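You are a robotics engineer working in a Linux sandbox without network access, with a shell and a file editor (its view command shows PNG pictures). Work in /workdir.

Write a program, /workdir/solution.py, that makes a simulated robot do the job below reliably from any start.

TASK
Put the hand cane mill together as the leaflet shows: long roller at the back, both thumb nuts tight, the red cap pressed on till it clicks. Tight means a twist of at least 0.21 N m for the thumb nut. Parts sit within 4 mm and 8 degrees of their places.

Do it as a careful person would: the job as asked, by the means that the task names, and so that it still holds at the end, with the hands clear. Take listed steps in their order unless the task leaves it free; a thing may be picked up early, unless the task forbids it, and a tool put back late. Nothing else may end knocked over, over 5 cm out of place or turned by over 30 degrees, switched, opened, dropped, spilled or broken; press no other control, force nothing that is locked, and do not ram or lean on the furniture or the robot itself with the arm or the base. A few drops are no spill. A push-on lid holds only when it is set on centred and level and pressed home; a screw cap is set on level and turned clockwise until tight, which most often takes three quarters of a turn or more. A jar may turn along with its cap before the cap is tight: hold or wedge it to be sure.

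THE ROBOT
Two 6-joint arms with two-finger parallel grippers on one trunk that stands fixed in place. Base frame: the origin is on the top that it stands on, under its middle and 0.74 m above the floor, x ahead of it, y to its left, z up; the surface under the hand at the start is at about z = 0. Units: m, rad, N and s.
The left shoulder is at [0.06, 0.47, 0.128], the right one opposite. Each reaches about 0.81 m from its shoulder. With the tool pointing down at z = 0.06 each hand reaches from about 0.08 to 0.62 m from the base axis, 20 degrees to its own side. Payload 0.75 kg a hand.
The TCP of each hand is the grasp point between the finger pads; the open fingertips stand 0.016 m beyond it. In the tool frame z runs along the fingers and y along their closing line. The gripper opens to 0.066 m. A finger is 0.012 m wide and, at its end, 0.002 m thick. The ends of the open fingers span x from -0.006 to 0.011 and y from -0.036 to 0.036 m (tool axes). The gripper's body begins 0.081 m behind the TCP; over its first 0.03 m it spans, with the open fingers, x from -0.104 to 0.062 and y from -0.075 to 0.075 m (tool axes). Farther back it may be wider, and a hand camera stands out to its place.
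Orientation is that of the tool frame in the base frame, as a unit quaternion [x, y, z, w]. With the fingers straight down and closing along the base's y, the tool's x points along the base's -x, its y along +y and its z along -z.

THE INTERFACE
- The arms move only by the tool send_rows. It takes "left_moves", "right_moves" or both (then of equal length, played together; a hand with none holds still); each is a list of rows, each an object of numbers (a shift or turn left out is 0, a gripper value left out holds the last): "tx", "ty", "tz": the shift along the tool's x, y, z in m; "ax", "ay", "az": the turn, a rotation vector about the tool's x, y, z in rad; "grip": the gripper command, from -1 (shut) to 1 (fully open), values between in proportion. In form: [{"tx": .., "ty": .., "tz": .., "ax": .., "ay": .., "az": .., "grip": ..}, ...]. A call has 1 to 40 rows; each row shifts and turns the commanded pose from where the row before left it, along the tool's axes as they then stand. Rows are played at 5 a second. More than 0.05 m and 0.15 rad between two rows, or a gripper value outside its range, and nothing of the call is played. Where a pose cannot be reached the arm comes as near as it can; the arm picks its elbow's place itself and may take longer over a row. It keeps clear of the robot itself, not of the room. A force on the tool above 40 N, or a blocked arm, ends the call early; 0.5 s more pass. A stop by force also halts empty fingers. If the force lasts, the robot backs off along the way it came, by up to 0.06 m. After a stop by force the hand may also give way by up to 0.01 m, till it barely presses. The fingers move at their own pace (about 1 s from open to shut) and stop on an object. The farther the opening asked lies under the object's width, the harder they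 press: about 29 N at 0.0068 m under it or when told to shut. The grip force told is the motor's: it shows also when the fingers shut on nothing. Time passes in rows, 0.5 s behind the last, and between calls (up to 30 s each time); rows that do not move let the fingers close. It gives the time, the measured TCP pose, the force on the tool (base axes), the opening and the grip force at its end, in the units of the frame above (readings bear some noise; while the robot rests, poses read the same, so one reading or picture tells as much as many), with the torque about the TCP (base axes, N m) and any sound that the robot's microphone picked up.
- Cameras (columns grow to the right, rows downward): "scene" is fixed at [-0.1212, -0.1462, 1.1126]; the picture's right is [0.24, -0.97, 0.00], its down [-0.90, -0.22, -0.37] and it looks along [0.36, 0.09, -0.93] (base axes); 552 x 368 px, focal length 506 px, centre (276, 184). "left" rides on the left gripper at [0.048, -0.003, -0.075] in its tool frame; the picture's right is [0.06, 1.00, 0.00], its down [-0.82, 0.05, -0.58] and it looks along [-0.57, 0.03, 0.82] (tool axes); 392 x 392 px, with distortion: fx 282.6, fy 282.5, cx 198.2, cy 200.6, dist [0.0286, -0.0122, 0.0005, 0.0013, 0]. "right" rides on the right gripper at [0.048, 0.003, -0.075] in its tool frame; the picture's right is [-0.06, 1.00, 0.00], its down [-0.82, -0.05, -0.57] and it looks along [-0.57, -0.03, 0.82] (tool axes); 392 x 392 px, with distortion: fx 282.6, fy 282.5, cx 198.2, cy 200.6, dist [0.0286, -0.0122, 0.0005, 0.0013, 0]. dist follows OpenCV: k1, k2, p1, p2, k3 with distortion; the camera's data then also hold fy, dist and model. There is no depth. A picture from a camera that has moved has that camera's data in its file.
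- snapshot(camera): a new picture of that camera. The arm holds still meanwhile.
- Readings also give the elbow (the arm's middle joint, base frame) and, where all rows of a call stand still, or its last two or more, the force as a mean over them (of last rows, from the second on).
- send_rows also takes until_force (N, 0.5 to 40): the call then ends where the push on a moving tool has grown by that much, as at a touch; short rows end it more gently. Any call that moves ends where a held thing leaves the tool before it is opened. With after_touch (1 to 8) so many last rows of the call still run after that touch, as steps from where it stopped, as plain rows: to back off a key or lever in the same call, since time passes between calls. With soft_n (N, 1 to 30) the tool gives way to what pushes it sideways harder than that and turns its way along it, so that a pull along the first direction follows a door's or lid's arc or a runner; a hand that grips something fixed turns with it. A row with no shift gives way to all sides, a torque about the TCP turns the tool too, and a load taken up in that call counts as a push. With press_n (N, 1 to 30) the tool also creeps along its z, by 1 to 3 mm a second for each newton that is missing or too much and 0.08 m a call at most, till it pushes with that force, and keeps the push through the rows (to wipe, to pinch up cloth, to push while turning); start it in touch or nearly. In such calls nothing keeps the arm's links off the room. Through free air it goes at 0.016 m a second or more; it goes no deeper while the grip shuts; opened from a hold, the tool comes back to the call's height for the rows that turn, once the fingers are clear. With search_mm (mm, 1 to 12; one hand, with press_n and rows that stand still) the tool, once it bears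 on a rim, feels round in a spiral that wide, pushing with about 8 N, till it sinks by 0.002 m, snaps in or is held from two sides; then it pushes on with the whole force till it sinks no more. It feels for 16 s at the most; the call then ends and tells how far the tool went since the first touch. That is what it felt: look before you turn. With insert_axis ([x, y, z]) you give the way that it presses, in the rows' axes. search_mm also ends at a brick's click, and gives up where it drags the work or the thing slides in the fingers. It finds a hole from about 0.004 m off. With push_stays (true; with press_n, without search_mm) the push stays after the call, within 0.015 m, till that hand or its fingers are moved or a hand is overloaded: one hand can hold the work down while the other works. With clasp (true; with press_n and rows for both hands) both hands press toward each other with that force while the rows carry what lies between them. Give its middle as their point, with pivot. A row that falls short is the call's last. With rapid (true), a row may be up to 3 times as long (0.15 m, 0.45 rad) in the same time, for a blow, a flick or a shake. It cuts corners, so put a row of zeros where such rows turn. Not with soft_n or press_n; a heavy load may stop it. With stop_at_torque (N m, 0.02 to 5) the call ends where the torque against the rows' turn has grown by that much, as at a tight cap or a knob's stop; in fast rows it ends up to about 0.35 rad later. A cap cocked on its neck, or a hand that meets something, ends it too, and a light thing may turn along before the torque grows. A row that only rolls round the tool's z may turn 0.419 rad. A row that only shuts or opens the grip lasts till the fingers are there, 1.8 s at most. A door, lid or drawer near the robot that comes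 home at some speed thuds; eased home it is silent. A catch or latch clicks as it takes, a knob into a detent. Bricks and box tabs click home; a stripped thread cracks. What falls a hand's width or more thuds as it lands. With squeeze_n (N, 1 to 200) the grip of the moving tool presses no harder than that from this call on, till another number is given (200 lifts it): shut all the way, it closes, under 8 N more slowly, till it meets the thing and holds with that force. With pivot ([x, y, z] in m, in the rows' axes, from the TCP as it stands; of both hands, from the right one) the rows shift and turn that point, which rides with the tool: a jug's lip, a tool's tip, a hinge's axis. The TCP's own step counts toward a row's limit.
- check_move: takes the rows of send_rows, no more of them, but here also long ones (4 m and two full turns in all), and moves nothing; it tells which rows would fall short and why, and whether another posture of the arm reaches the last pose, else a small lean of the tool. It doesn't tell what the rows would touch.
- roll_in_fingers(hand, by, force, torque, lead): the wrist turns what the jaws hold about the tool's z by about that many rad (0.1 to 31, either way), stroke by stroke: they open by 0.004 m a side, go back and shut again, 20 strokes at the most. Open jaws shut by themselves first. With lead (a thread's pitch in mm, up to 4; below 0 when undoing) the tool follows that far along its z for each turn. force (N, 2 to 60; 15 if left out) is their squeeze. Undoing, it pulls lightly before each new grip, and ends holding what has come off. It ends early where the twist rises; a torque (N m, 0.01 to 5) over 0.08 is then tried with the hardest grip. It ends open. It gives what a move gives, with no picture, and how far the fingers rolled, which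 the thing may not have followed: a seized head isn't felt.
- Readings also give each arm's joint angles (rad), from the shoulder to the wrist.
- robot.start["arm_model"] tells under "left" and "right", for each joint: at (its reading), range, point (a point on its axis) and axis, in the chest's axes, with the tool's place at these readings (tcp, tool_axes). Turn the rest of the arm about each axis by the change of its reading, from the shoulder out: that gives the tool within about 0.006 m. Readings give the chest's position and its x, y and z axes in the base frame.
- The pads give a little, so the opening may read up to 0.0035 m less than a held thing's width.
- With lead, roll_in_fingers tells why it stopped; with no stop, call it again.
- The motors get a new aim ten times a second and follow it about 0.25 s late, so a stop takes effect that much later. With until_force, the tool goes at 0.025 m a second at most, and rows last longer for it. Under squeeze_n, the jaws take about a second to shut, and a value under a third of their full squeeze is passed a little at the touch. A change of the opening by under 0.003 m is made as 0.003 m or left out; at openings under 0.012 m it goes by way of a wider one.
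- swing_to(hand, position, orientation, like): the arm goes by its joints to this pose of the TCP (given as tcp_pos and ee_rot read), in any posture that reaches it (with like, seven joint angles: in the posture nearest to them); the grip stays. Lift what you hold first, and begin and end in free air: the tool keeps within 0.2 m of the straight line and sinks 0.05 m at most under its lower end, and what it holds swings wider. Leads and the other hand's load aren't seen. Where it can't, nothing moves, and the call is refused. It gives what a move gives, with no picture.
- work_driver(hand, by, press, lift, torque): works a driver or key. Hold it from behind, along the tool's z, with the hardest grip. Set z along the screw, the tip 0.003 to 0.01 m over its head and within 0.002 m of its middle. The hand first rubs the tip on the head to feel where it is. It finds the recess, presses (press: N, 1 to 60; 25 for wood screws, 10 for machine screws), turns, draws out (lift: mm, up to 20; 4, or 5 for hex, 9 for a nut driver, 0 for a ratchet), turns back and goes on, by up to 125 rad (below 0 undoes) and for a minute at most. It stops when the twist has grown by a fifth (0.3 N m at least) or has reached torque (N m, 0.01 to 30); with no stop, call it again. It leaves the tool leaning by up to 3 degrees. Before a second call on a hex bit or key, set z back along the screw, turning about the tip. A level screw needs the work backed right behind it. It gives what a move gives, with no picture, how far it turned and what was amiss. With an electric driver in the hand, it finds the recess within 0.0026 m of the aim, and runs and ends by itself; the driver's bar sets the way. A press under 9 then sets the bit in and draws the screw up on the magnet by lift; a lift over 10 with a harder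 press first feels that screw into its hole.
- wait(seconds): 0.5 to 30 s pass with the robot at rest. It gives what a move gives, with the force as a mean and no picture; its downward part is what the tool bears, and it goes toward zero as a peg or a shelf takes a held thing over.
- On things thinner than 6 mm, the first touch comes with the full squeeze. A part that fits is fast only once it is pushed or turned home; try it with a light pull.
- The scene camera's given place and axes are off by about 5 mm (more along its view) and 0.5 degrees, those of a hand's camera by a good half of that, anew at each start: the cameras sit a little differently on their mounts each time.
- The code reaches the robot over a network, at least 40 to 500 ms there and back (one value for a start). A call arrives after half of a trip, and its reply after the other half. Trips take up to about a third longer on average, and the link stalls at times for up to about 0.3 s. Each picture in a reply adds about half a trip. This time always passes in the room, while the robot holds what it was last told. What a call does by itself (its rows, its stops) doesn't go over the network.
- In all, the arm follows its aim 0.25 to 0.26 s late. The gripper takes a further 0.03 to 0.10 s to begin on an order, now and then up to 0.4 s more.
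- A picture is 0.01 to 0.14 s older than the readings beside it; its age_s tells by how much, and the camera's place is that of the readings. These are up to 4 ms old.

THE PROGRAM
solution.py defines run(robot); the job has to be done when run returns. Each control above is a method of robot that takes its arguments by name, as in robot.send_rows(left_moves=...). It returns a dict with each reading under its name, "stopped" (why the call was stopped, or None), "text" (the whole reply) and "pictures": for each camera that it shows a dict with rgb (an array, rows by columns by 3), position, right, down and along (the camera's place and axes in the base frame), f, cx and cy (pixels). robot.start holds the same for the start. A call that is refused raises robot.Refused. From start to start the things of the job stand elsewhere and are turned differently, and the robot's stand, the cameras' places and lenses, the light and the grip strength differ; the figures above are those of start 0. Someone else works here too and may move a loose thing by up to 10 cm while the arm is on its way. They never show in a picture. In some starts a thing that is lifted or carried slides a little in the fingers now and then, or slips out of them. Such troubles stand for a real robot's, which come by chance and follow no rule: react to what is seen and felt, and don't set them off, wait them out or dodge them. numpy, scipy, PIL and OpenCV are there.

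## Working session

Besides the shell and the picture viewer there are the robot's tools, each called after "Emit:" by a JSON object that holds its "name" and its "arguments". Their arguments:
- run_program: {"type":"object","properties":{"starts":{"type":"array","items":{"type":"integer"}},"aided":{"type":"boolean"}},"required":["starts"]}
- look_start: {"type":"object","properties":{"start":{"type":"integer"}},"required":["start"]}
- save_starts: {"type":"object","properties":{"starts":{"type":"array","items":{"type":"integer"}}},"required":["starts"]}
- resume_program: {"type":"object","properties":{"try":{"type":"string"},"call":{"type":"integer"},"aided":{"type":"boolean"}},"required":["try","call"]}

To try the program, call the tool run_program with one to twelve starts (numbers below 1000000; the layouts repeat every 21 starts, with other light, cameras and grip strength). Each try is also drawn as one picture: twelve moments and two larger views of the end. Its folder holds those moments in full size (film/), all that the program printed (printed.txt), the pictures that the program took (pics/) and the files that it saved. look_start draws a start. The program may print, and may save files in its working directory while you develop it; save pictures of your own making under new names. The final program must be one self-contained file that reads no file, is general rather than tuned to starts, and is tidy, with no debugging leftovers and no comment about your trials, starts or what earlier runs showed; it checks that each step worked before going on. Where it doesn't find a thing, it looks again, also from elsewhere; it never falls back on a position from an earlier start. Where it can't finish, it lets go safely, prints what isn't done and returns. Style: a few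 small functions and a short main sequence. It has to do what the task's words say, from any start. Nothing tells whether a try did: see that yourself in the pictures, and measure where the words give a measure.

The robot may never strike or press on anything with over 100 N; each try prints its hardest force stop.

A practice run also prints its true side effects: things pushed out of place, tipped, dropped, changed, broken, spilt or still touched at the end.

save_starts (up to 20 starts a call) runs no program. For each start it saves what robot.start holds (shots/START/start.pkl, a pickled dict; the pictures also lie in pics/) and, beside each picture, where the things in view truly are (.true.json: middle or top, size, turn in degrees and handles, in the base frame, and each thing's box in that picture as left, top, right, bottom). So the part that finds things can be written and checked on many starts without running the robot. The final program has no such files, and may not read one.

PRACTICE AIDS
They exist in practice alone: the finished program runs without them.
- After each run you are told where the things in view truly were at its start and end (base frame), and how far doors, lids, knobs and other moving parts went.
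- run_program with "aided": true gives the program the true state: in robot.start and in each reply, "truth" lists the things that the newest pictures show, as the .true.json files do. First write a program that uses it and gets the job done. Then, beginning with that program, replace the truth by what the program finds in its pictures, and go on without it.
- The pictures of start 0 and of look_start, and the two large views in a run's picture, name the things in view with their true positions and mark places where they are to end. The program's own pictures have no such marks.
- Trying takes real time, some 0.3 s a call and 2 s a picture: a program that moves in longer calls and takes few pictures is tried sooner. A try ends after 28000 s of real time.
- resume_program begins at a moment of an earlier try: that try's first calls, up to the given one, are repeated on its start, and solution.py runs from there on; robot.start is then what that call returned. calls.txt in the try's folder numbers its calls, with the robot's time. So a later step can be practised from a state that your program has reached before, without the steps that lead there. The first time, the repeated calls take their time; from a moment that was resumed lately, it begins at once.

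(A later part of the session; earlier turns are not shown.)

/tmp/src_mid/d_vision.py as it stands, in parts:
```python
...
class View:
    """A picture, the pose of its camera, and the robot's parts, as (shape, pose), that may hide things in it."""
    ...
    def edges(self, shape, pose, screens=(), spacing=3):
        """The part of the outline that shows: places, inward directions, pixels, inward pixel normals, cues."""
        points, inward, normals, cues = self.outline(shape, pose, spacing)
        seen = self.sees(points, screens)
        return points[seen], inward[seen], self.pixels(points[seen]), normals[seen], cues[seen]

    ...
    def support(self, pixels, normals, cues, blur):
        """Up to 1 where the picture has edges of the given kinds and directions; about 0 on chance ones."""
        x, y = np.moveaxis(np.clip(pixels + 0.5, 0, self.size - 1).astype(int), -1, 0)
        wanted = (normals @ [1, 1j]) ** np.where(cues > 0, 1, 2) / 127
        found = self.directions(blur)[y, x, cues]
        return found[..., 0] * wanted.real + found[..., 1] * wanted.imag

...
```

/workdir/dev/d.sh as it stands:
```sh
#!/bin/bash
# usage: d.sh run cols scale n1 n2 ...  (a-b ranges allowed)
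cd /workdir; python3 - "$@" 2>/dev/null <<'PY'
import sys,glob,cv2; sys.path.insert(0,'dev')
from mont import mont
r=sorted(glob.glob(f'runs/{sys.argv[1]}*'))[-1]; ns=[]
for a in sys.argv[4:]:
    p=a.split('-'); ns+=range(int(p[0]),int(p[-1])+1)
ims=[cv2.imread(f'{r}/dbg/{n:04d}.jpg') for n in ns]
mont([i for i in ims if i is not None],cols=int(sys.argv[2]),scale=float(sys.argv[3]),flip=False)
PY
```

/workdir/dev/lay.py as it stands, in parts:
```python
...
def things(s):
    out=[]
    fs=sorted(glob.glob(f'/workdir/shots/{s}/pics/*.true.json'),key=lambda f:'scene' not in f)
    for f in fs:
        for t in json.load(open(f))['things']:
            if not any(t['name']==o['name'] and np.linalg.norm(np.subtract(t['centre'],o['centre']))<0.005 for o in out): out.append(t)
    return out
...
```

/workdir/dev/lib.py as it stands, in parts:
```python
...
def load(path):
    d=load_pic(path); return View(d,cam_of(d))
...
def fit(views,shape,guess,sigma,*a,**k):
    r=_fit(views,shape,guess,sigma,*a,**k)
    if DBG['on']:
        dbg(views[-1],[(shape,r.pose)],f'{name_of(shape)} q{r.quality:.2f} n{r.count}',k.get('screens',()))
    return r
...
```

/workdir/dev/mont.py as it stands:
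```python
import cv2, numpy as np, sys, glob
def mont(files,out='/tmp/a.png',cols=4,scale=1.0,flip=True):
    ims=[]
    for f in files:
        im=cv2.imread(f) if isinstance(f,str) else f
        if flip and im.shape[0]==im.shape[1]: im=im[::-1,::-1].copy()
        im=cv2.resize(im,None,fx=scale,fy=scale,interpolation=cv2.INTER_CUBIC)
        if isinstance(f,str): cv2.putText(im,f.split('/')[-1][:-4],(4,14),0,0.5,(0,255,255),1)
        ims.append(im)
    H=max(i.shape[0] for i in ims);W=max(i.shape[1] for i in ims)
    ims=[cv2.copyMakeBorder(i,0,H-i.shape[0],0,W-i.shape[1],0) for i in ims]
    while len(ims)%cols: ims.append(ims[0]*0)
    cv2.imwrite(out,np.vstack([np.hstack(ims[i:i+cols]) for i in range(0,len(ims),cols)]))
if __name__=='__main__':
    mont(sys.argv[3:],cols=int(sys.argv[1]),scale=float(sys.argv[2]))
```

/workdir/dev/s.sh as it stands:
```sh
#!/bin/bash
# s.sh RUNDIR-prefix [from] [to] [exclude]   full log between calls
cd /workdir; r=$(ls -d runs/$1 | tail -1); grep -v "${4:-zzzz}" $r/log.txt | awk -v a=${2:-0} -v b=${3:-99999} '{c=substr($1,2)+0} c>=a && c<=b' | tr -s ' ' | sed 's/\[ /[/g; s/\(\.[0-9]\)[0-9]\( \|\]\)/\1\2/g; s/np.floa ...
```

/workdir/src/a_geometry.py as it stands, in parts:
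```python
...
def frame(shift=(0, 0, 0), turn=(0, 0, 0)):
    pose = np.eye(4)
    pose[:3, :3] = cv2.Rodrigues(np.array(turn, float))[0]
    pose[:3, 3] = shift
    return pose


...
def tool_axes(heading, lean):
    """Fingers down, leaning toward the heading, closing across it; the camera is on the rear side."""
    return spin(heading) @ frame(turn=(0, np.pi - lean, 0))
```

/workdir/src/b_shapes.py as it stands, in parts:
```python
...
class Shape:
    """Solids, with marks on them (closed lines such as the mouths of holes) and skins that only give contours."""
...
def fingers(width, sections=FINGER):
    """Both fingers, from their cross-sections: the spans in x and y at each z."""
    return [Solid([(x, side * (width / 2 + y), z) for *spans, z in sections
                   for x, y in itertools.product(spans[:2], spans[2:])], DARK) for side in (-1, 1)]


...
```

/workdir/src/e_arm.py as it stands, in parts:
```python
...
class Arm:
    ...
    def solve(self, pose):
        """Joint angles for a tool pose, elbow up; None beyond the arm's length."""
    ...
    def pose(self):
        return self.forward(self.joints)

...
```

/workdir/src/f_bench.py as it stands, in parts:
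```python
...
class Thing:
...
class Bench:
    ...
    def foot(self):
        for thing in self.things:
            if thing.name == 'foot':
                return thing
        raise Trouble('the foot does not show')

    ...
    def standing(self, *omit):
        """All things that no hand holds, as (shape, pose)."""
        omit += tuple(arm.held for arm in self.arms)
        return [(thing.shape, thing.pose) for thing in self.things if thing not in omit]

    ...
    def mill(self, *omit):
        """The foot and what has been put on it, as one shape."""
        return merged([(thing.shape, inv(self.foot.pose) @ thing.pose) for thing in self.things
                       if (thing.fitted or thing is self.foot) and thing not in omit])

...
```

View /tmp/a.png

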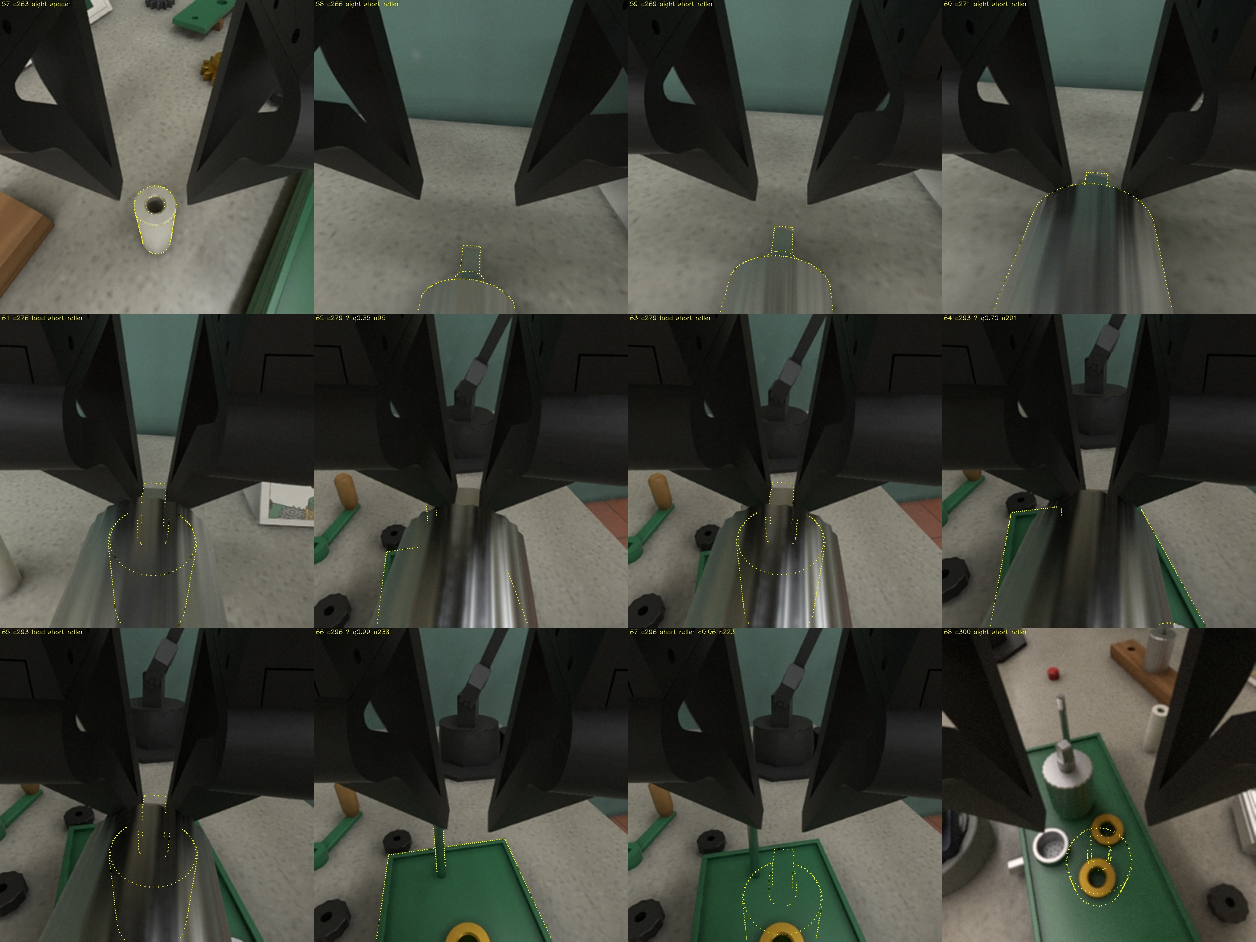

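```bash
cd /workdir; dev/s.sh 030_start7 160 215 ; grep ROBOT runs/030_start7/log.txt | cut -c150-420; dev/d.sh 030_start7 4 0.4 24-31 158 159 166 167
```

```text
c160 #22 SIGHT bush 0.7 146 [-0.0 -0.2 -0.0]
c160 #23 miss [0.7 0.1 -0.0 -0.1 0.1 0.2]
c163 #23 LOAD bush 0.7 [-0.3 0.0 -0.0 0.0 0.4 -0.0] 30.5
c165 #25 MILL 0.8 441 [-0.3 0.3 -0.1 -0.1 -0.5 -0.2]
c165 #25 alt 0.5 0.6 [-0.1 -0.0 0.6 0.0 -3.1 -0.0]
c165 #25 LOAD bush 0.5 [0.3 0.0 -0.6 0.0 -0.4 0.0] 30.5
c165 #26 SEEN [-2.6 -0.5 26.4 0.2 -0.1 -0.5]
c166 #26 over [0. 0. 16.5] [-1.5 -0.6 16.7 -0.1 0.1 -0.1]
c167 #26 over [0. 0. 16.5] [2.8 -0.3 17.8 0.0 -0.3 0.2]
c168 #26 over [0. 0. 16.5] [-0.3 0.4 17.1 -0.1 -0.2 0.3]
c169 #26 down 14.1 [-1.9 0.1 13.8 -0.1 0.4 0.2] [0.9 0.4 2.3]
c170 #26 down 11.1 [-0.5 -0.1 13.1 -0.0 -0.1 0.0] [-1.8 -0.3 7.7]
c171 #26 down 8.1 [0.9 -1.0 12.5 -0.2 -0.4 -0.6] [-0.4 0.3 13.9]
c172 #27 MILL 0.8 434 [0.2 -0.1 0.0 -0.0 -0. -0. ]
c172 #27 LOAD bush 0.7 [0.4 -0.0 0.2 -0.0 0.8 0.0] 30.2
c172 #28 SEEN [0.2 -0.4 12.2 0.2 0.2 -0.6]
c174 #28 over [-0.3 0.4 15.2] [-0.9 1.1 15.5 0.1 -0.1 -0.0]
c175 #28 over [-0.3 0.4 15.2] [1.3 -1.7 15.8 -0.2 -0.1 -0.1]
c176 #28 over [-0.3 0.4 15.2] [-0.4 0.9 14.8 -0.1 0.1 -0.0]
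c177 #28 down 11.8 [-1.3 2.2 12.2 0.2 -0.0 -0.0] [0.5 1.1 8.1]
c178 #28 down 8.8 [-1.3 1.4 11.6 0.1 0.1 -0.4] [-1.1 1.6 11.6]
c179 #28 down 5.8 [0.8 -0.2 9.5 -0.1 -0.2 0.1 ] [1.3 0.6 13.1]
c180 #28 down 2.8 [3.4 -1.6 7.6 -0.5 -0.8 0.0] [2.4 -2. 11.9]
c181 #28 down -0.2 [4.4 -2.2 5.8 -0.7 -1.2 -0.1 ] [1.8 -4.5 12.3]
c182 #28 down -3.2 [6.1 -3.0 3.4 -0.7 -1.4 -0.2] [4. -5.8 11.5]
c183 #28 down -6.2 [6.5 -3.4 2.5 -0.8 -1.6 -0.1] [1.4 -0.4 21. ]
c184 #29 MILL 0.8 461 [-0.0 0.1 -0.2 0.0 0.0 0.0]
c184 #29 alt 0.2 0.7 [-0.1 -0.0 -3.0 -0.2 32.6 0.5]
c184 #29 LOAD bush 0.7 [-0.0 -0. -2.3 -0.2 31.7 0.5] 30.0
c184 #30 SEEN [-1.9 1.3 8.1 15.1 25.7 -0.6]
c189 #30 over [-1.4 1.0 11.1] [6.4 -5.4 17.9 0.2 -3.0 -2.8 ]
c190 #30 over [-1.4 1.0 11.1] [5.5 -5.2 18.0 0.6 -3.3 -3.4]
c191 #30 over [-1.4 1.0 11.1] [5.3 -5.9 17.6 0.6 -3.3 -3.8 ]
c192 #30 down 14.6 [6. -9.0 13.8 -0.5 -0.6 0.4] [-0.8 3.3 2.3]
c193 #30 down 11.6 [7.1 -10.7 14.0 -0.7 -0.9 0.1 ] [-4.6 5.1 14.6]
c194 #30 ROBOT send_rows stopped in row 11 (left hand): the force on the tool passed its limit at 44 N (the readings are from after the stop); the com
c195 #30 down 8.6 [8.5 -11.0 14.7 -0.6 -1.9 -0.3] [-0.5 -0.7 -1.6]
c196 #31 MILL 0.8 469 [-0.0 -0.1 0.5 -0.0 -0.0 0.0]
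c196 #31 LOAD bush 0.6 [-0.0 0.0 -0.1 0.0 2.9 0.0] 30.0
c196 #32 SEEN [8.0 -10.4 14.4 0.8 0.6 -0.4]
c198 #32 over [-1.1 2.0 17.4] [4.2 -5.8 25.5 0.1 -2.0 -2.5]
c199 #32 over [-1.1 2.0 17.4] [3.8 -5.2 25.1 0.6 -2.3 -3.3]
c200 #32 over [-1.1 2.0 17.4] [3.9 -5.5 25.3 0.2 -2.0 -3.0]
c201 #32 down 15.5 [8.1 -4.9 21.8 0.1 -1.2 -0.0] [2. -3.9 18.4]
c202 #32 down 12.5 [9.0 -5.8 21.7 0.0 -2.0 -0.6] [2.4 -7. 25.9]
c203 #33 MILL 0.8 501 [-0.2 0.1 -0.2 0.1 0.0 0.0]
c203 #33 LOAD bush 0.7 [0.0 -0.0 0.2 0.0 0.5 -0.1] 30.0
c203 #34 SEEN [9.2 -5.9 21.7 0.1 -1.4 -0.5]
c205 #34 over [-2.2 0.9 24.7] [-0.2 0.8 25.1 0. -0.3 0.1]
c206 #34 over [-2.2 0.9 24.7] [-0.7 1.0 25.0 0. -0.3 0.1]
c207 #34 over [-2.2 0.9 24.7] [-0.9 1.4 24.9 0.1 -0.3 0.2]
c208 #34 down 15.5 [2.1 -0.5 23.2 -0.6 -1.3 -0.4 ] [-1.3 -9.9 23.9]
c209 #35 MILL 0.5 480 [-2.8 1.9 -1.5 -0.1 -0.3 1.1]
c209 #35 LOAD bush 0.7 [0.1 0.0 -0.3 0.0 0.0 -0.1] 30.0
c209 #36 SEEN [2.9 -3.5 25.1 -0.4 -1.0 -1.4]
c211 #36 over [-0.7 0.9 28.1] [0.1 0.1 27.6 -0.7 0.2 0.8]
c212 #36 over [-0.7 0.9 28.1] [-1. 1.6 27.0 -0.1 0.2 0.7]
c213 #36 down 15.5 [2.9 -0.1 24.6 0.0 -1.9 -1.2] [-1.3 -9. 27.8]
c214 #37 MILL 0.5 486 [-2.0 -0.3 -0.1 0.0 0. 0.6]
c214 #37 LOAD bush 0.7 [-0.0 -0.0 0.1 -0.0 -0.1 0.1] 30.0
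c214 #38 SEEN [5.1 -1.2 24.7 0.0 -2.0 -1.9]
 commanded pose is now the measured one
commanded pose is now the measured one
```

View /tmp/a.png

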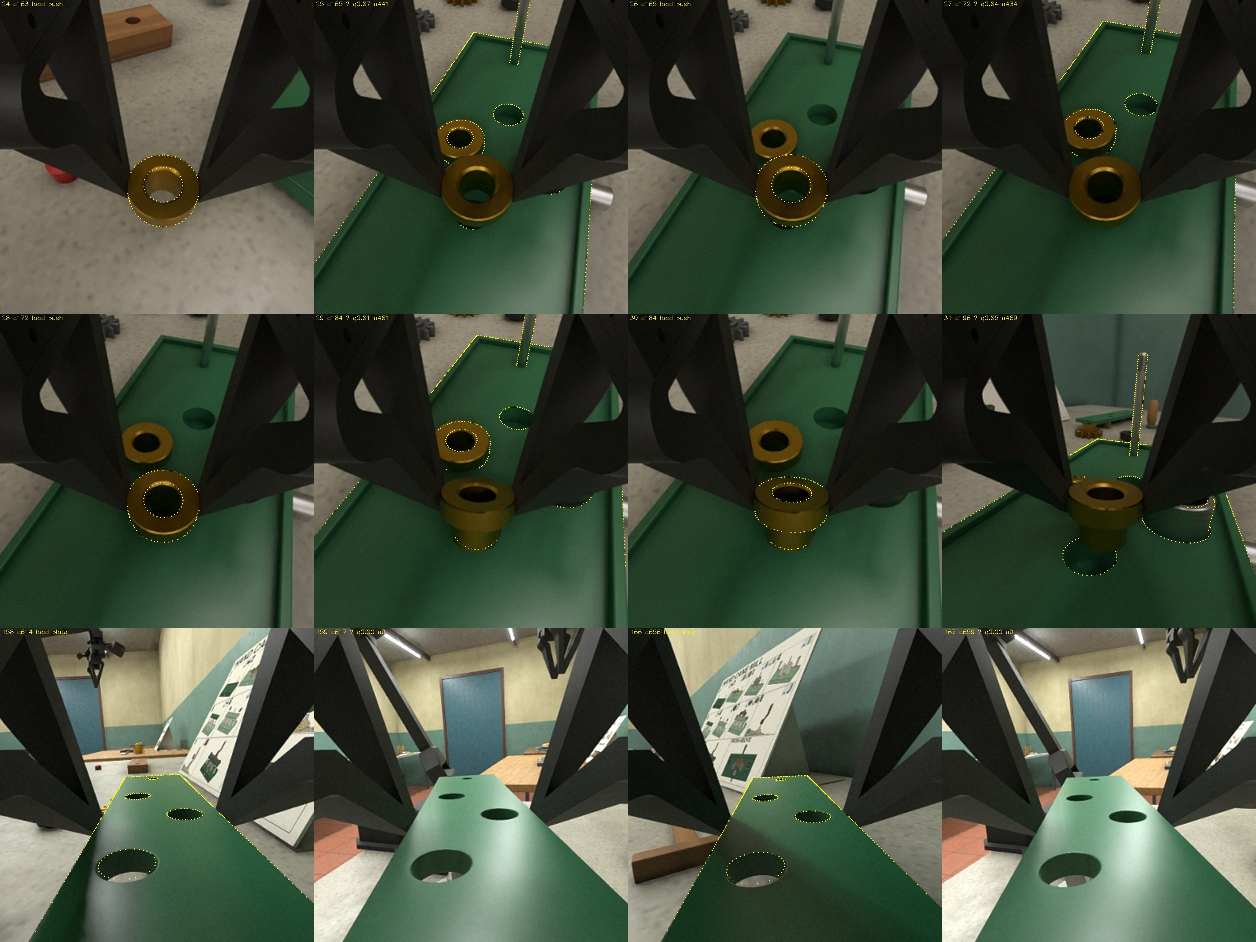

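```bash
export OMP_NUM_THREADS=1 OPENBLAS_NUM_THREADS=1; cd /workdir/dev; cat > rec.py <<'EOF'
from lib import *
def loadall(p):
    o=[]
    with open(p,'rb') as f:
        while True:
            try:o.append(pickle.load(f))
            except Exception: return o
class Fake:
    class Refused(Exception): pass
def mk(r):
    v=View(*r['view'],[(Shape(*fingers(r['width'])),r['pose'])])
    b=Bench.__new__(Bench); b.things=[]
    for d in r['things']: t=Thing(d['name'],d['pose']); vars(t).update(d); b.things.append(t)
    b.arms=[]
    for s in('left','right'):
        a=Arm.__new__(Arm); a.side=s; a.shoulder=np.array([60,470 if s=='left' else -470,128]); a.zero=a.drift=np.zeros(6); a.held=None; a.width=66
        a.angles=a.solve(frame((270,540*np.sign(a.shoulder[1]),310))@tool_axes(0,0)); b.arms.append(a)
    a=b.arms[r['side']=='right']; a.angles=a.solve(r['pose']); a.width=r['width']; a.grasp=r['grasp']; a.first_grasp=r['first']; a.mount=inv(r['pose'])@v.camera
    a.held=None if r['held'] is None else b.things[r['held']]; a.look=lambda:v
    return b,a,v
EOF
cat > t30.py <<'EOF'
from rec import *
R=loadall('/workdir/runs/030_start7/views.pkl')
r=[r for r in R if r['kind']=='mill' and r['call']==617][0]; b,a,v=mk(r); mill=b.mill(); seat=b.foot.pose@frame((0,PLATE_Y,99))
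for off in ((0,0,62),(0,0,20),(0,45,62),(0,70,62)):
    o=[]
    for lean in (-36,-24,-12,0,12,24,36,45):
        L=lean*DEG; P=seat@frame(off); tool=P@frame((0,0,1+3.1*np.cos(L)+5*np.sin(abs(L))))@tool_axes(0,L)@frame(-PAD); v.camera=tool@a.mount
        o.append(len(v.edges(mill,b.foot.pose,[(SHAPES['plate'],P)])[0]))
    print(off,o)
for run in ('030_start0','030_start3','030_start7'):
    o={}
    for r in loadall(f'/workdir/runs/{run}/views.pkl'):
        b,a,v=mk(r)
        if r['kind']=='sight': t=b.things[r['thing']]; P=t.pose; sc=b.standing(t)
        elif r['kind']=='load': t=a.held; P=a.load; sc=b.standing()
        else: continue
        f=fit([v],t.shape,P,(1,1,1,.01,.01,.02),spans=(2,2),screens=sc)
        e=v.edges(t.shape,f.pose,sc,3); s=v.support(*e[2:],1.2).mean() if len(e[0]) else 0
        o.setdefault((r['kind'],t.name),[]).append(f"{f.quality*100:.0f}/{s*100:.0f}")
    for k,x in o.items():
        if k[0]=='sight' or 'roller' in k[1]: print(run[-1],k,' '.join(x[:26]))
EOF
python3 t30.py; cd ..; dev/s.sh 030_start7 460 472 'MILL'; grep -h -A3 'CAL' runs/030_start7/log.txt | head -0
```

```text
(0, 0, 62) [107, 99, 83, 0, 0, 0, 0, 0]
(0, 0, 20) [317, 300, 187, 167, 140, 61, 61, 63]
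(0, 45, 62) [293, 328, 368, 319, 216, 170, 27, 0]
(0, 70, 62) [476, 495, 470, 412, 336, 251, 149, 44]
0 ('sight', 'cup') 82/68 88/67 89/67
0 ('sight', 'bush') 61/88 64/84 64/80 40/54 36/44 28/37 2/-0 73/82 73/78 70/74 38/51 40/39 28/38 36/50 39/40 32/37 43/50 37/44 30/43 35/52 39/40 30/37
3 ('sight', 'cup') 64/45 75/51 70/46
3 ('sight', 'bush') 56/85 66/75 68/72 55/81 66/73 69/71 62/81 70/76 66/72
3 ('sight', 'short roller') 70/50 78/54 75/52 68/47 54/33 53/34 65/31 20/1 41/35 33/31 40/27 32/6 39/21 35/16 35/30 23/6 37/39 28/16 39/25 38/19
3 ('load', 'short roller') 77/51 72/51 65/45 25/20 36/23 19/18 26/2 29/16 27/14
3 ('sight', 'spacer') 92/85 91/83 90/75 91/81
7 ('sight', 'cup') 58/46 73/50 67/45
7 ('sight', 'bush') 64/82 64/80 72/78 63/80 68/77 74/74 76/67 57/74 65/74 68/70 78/80 79/75 77/70
7 ('sight', 'short roller') 50/32 53/35 52/36 62/40 58/38 54/33
7 ('load', 'short roller') 76/46 81/46 60/46 18/-5 34/17 61/43 62/41
7 ('sight', 'long roller') 62/49 69/49 70/50 71/47
7 ('load', 'long roller') 79/44 81/48 78/50
7 ('sight', 'spacer') 93/84 93/81 79/67 82/70 91/74 91/72
7 ('sight', 'plate') 95/54 86/44 86/39 98/59 97/63 93/53 89/48 65/38 56/22 44/16 44/14 97/59
c460 #111 SIGHT short roller 0.5 242 [0.1 0.3 -0.5]
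c460 #112 miss [0.1 -1.0 0.3 -0.2 0.1 0.8]
c465 #112 alt 0.1 0.3 [4.5 0.0 1.4 -0.3 6.0 0.2]
c465 #112 LOAD short roller 0.3 [5.0 0.0 1.7 -0.3 5.9 0.0] 9.5
c467 #114 alt 0.3 0.6 [1.5 -0.2 -2.7 0.1 33.8 0.0]
c467 #114 LOAD short roller 0.6 [1.5 -0.1 -2.8 -0.2 33.4 -0.0] 9.5
c467 #115 SEEN [-54.2 -0.1 90.1 0.4 33.7 -0.2]
c472 #115 over [0. 0. 60.4] [-0.7 -3.0 55.2 0.1 0.3 0.3 ]
```

```bash
cd /workdir; wc -l src/*; cat src/a_geometry.py src/b_shapes.py
```

```text
   79 src/a_geometry.py
  156 src/b_shapes.py
   81 src/c_parts.py
  181 src/d_vision.py
  193 src/e_arm.py
  171 src/f_bench.py
  185 src/g_finding.py
  104 src/h_explore.py
  100 src/i_plan.py
  257 src/j_hands.py
  191 src/k_job.py
 1698 total
"""Puts the hand cane mill together. Lengths are in mm, angles in rad, poses are 4 x 4 matrices."""
import copy
import itertools
from collections import namedtuple
from contextlib import contextmanager, suppress
from functools import cached_property, lru_cache, partial

import cv2
import numpy as np
from scipy.optimize import least_squares, linear_sum_assignment
from scipy.spatial import ConvexHull
from scipy.spatial.transform import Rotation

DEG = np.pi / 180
inv, norm = np.linalg.inv, np.linalg.norm


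class Trouble(Exception):
    """A step did not go as planned."""


# ---------------------------------------------------------------- poses

def frame(shift=(0, 0, 0), turn=(0, 0, 0)):
    pose = np.eye(4)
    pose[:3, :3] = cv2.Rodrigues(np.array(turn, float))[0]
    pose[:3, 3] = shift
    return pose


def spin(angle, at=(0, 0, 0)):
    return frame(at, (0, 0, angle))


def turns(pose, step, end=360):
    return [pose @ spin(angle * DEG) for angle in np.arange(0, end, step)]


def above(pose, height):
    return frame((0, 0, height)) @ pose


def apply(pose, points):
    return np.asarray(points) @ pose[:3, :3].T + pose[:3, 3]


def nudge(step):
    return frame(step[:3], step[3:])


def gap(a, b):
    """The shift and turn, in a's axes, that lead from pose a to pose b."""
    step = inv(a) @ b
    return np.r_[step[:3, 3], Rotation.from_matrix(step[:3, :3]).as_rotvec()]


def wrap(angle, period=2 * np.pi):
    return (angle + period / 2) % period - period / 2


def yaw_of(pose):
    return np.arctan2(pose[1, 0] - pose[0, 1], pose[0, 0] + pose[1, 1])


def tilt_of(pose):
    return np.arccos(np.clip(pose[2, 2], -1, 1))


def length(vectors):
    return np.sqrt(np.einsum('...i,...i', vectors, vectors))


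def unit(vectors):
    return vectors / (length(vectors)[..., None] + 1e-12)


def tool_axes(heading, lean):
    """Fingers down, leaning toward the heading, closing across it; the camera is on the rear side."""
    return spin(heading) @ frame(turn=(0, np.pi - lean, 0))


# ---------------------------------------------------------------- shapes

ANY, DARK, LIGHT, GREEN, BRASS, RED, UNSEEN = range(7)
COLOUR_STEPS = np.array([[0, 0, 0], [-.58, -.58, -.58], [.58, .58, .58], [-1, 1.2, -.2], [.8, .4, -1.2],
                         [1.2, -.8, -.4]], np.float32)


def bounds(points):
    middle = (points.min(0) + points.max(0)) / 2
    return middle, norm(points - middle, axis=1).max()


class Solid:
    """A convex body. Its cue tells how its colour differs from what lies behind it."""

    def __init__(self, points, cue=ANY):
        self.points, self.cue = np.array(points, float), cue
        hull = ConvexHull(self.points)
        self.planes = np.unique(hull.equations.round(5), axis=0)
        faces, edges = hull.equations[:, :3], []
        for i, k in itertools.product(range(len(faces)), range(3)):
            j = hull.neighbors[i, k]
            if j > i and faces[i] @ faces[j] < 0.9999:
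                a, b = self.points[np.delete(hull.simplices[i], k)]
                forward = np.cross(faces[i], faces[j]) @ (b - a) > 0
                edges.append([a, b, faces[i], faces[j]] if forward else [b, a, faces[i], faces[j]])
        self.edges = np.array(edges)
        self.middle, self.radius = bounds(self.points)

    def moved(self, pose):
        twin = copy.copy(self)
        twin.points, twin.middle, twin.planes = apply(pose, self.points), apply(pose, self.middle), self.planes @ inv(pose)
        twin.edges = self.edges @ pose[:3, :3].T + np.outer([1, 1, 0, 0], pose[:3, 3])
        return twin

    def contour(self, eye):
        """The edges that bound the body as seen from the eye, all running the same way round."""
        front = ((eye - self.edges[:, :1]) * self.edges[:, 2:]).sum(2) > 0
        return np.concatenate([self.edges[front[:, 0] & ~front[:, 1], :2],
                               self.edges[front[:, 1] & ~front[:, 0], 1::-1]])

    def hides(self, eye, points, pad):
        rate = self.planes[:, :3] @ (points - eye).T + 1e-9
        cross = (pad - self.planes @ np.r_[eye, 1])[:, None] / rate
        return np.where(rate < 0, cross, 0).max(0).clip(0) < np.where(rate > 0, cross, 1).min(0).clip(None, 1)

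    def distance(self, points):
        return (self.planes[:, :3] @ points.T + self.planes[:, 3:]).max(0)


class Shape:
    """Solids, with marks on them (closed lines such as the mouths of holes) and skins that only give contours."""

    def __init__(self, *solids, marks=(), skins=()):
        self.solids, self.marks, self.skins = solids, marks, skins
        self.drawn = [solid for solid in (*solids, *skins) if solid.cue != UNSEEN]
        self.points = np.vstack([solid.points for solid in solids])
        self.middle, self.radius = bounds(self.points)
        self.height, self.core = self.points[:, 2].max(), max(solids, key=lambda solid: solid.radius).middle

    @cached_property
    def cloud(self):
        """Points along all edges, a few millimetres apart."""
        points = np.vstack([np.linspace(a, b, int(norm(b - a) / 4) + 2)
                            for solid in self.solids for a, b in solid.edges[:, :2]])
        return points[np.unique(np.round(points / 3), axis=0, return_index=True)[1]]

    def hides(self, eye, points, pad):
        hidden, rays = np.zeros(len(points), bool), unit(points - eye)
        for solid in self.solids:
            ahead = solid.middle - eye
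            near = ~hidden & (ahead @ ahead - (rays @ ahead) ** 2 < (solid.radius + 1) ** 2)
            if near.any():
                hidden[near] = solid.hides(eye, points[near], pad)
        return hidden

    def distance(self, points):
        return np.min([solid.distance(points) for solid in self.solids], 0)

    def outline(self, eye, step):
        """Points on the edges that show from the eye, with their directions and cues."""
        lines = [(solid.contour(eye), solid.cue) for solid in self.drawn]
        solid_count = sum(len(ends) for ends, _ in lines)
        lines += [(np.stack([loop, np.roll(loop, -1, 0)], 1), cue) for loop, cue in self.marks]
        ends = np.concatenate([ends for ends, _ in lines])
        cues = np.concatenate([np.full(len(ends), cue) for ends, cue in lines])
        run = ends[:, 1] - ends[:, 0]
        reached = np.cumsum(norm(run, axis=1))
        marks = np.arange(step / 2, reached[-1], step)
        i = np.searchsorted(reached, marks)
        along = unit(run[i])
        points = ends[i, 1] - along * (reached[i] - marks)[:, None]
        beside = points + 0.2 * unit(np.cross(points - eye, along))
        inner = (i < solid_count) & self.hides(eye, 3 * beside - 2 * eye, 0)
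        shown = ~self.hides(eye, np.where((i < solid_count)[:, None], beside, points), -0.1)
        return points[shown], along[shown], np.where(inner, ANY, cues[i])[shown]


def merged(parts):
    """One shape made of several, given as (shape, pose)."""
    return Shape(*[solid.moved(pose) for shape, pose in parts for solid in shape.solids],
                 marks=[(apply(pose, loop), cue) for shape, pose in parts for loop, cue in shape.marks],
                 skins=[skin.moved(pose) for shape, pose in parts for skin in shape.skins])


def circle(radius, z, x=0, y=0, sides=40):
    angles = np.arange(sides) * 2 * np.pi / sides
    return np.c_[x + radius * np.cos(angles), y + radius * np.sin(angles), np.full(sides, z)]


def square(side, z):
    return np.array([[1, 1, 0], [-1, 1, 0], [-1, -1, 0], [1, -1, 0]]) * side / 2 + [0, 0, z]


def rod(*rings, at=(0, 0), cue=ANY):
    """A round body through rings given as (radius, height)."""
    return Solid(np.vstack([circle(radius, z, *at) for radius, z in rings]), cue)


def box(xs, ys, zs, cue=ANY):
    return Solid(list(itertools.product(xs, ys, zs)), cue)


FINGER = [(-1.7, 8.2, -0.06, 1.65, 16.1), (-14.8, 15.4, 3.6, 17.6, -20), (-26, 21, 6.6, 32, -50), (-16, 16, 9, 38, -81)]


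def fingers(width, sections=FINGER):
    """Both fingers, from their cross-sections: the spans in x and y at each z."""
    return [Solid([(x, side * (width / 2 + y), z) for *spans, z in sections
                   for x, y in itertools.product(spans[:2], spans[2:])], DARK) for side in (-1, 1)]


HAND_BODY = (box((-30, 30), (-75, 75), (-108, -81)), box((30, 62), (-13, 13), (-100, -72)),
             box((-114, -30), (-23, 23), (-142, -98)), box((-42, 25), (-35, 35), (-235, -108)))
UPPER_ARM = Shape(box((-25, 30), (-35, 35), (130, 330)), box((-25, 90), (-45, 45), (265, 335)))
FOREARM = Shape(box((-28, 28), (-40, 40), (0, 320)))


@lru_cache
def hand(width):
    return Shape(*fingers(width), *HAND_BODY)


def clearance(movers, obstacles):
    """The least distance between two sets of (shape, pose), up to 30; the table counts too."""
    least, middles = 30, np.array([apply(place, other.middle) for other, place in obstacles])
    for shape, pose in movers:
        corners, back = apply(pose, shape.points), inv(pose)
        least = min(least, corners[:, 2].min() + 8)
        for (other, place), apart in zip(obstacles, shape.distance(apply(back, middles))):
            if apart < other.radius + least and other.distance(apply(inv(place) @ pose, [shape.middle]))[0] < shape.radius + least:
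                least = min(least, shape.distance(apply(back @ place, other.cloud)).min(),
                            other.distance(apply(inv(place), corners)).min())
    return least
```

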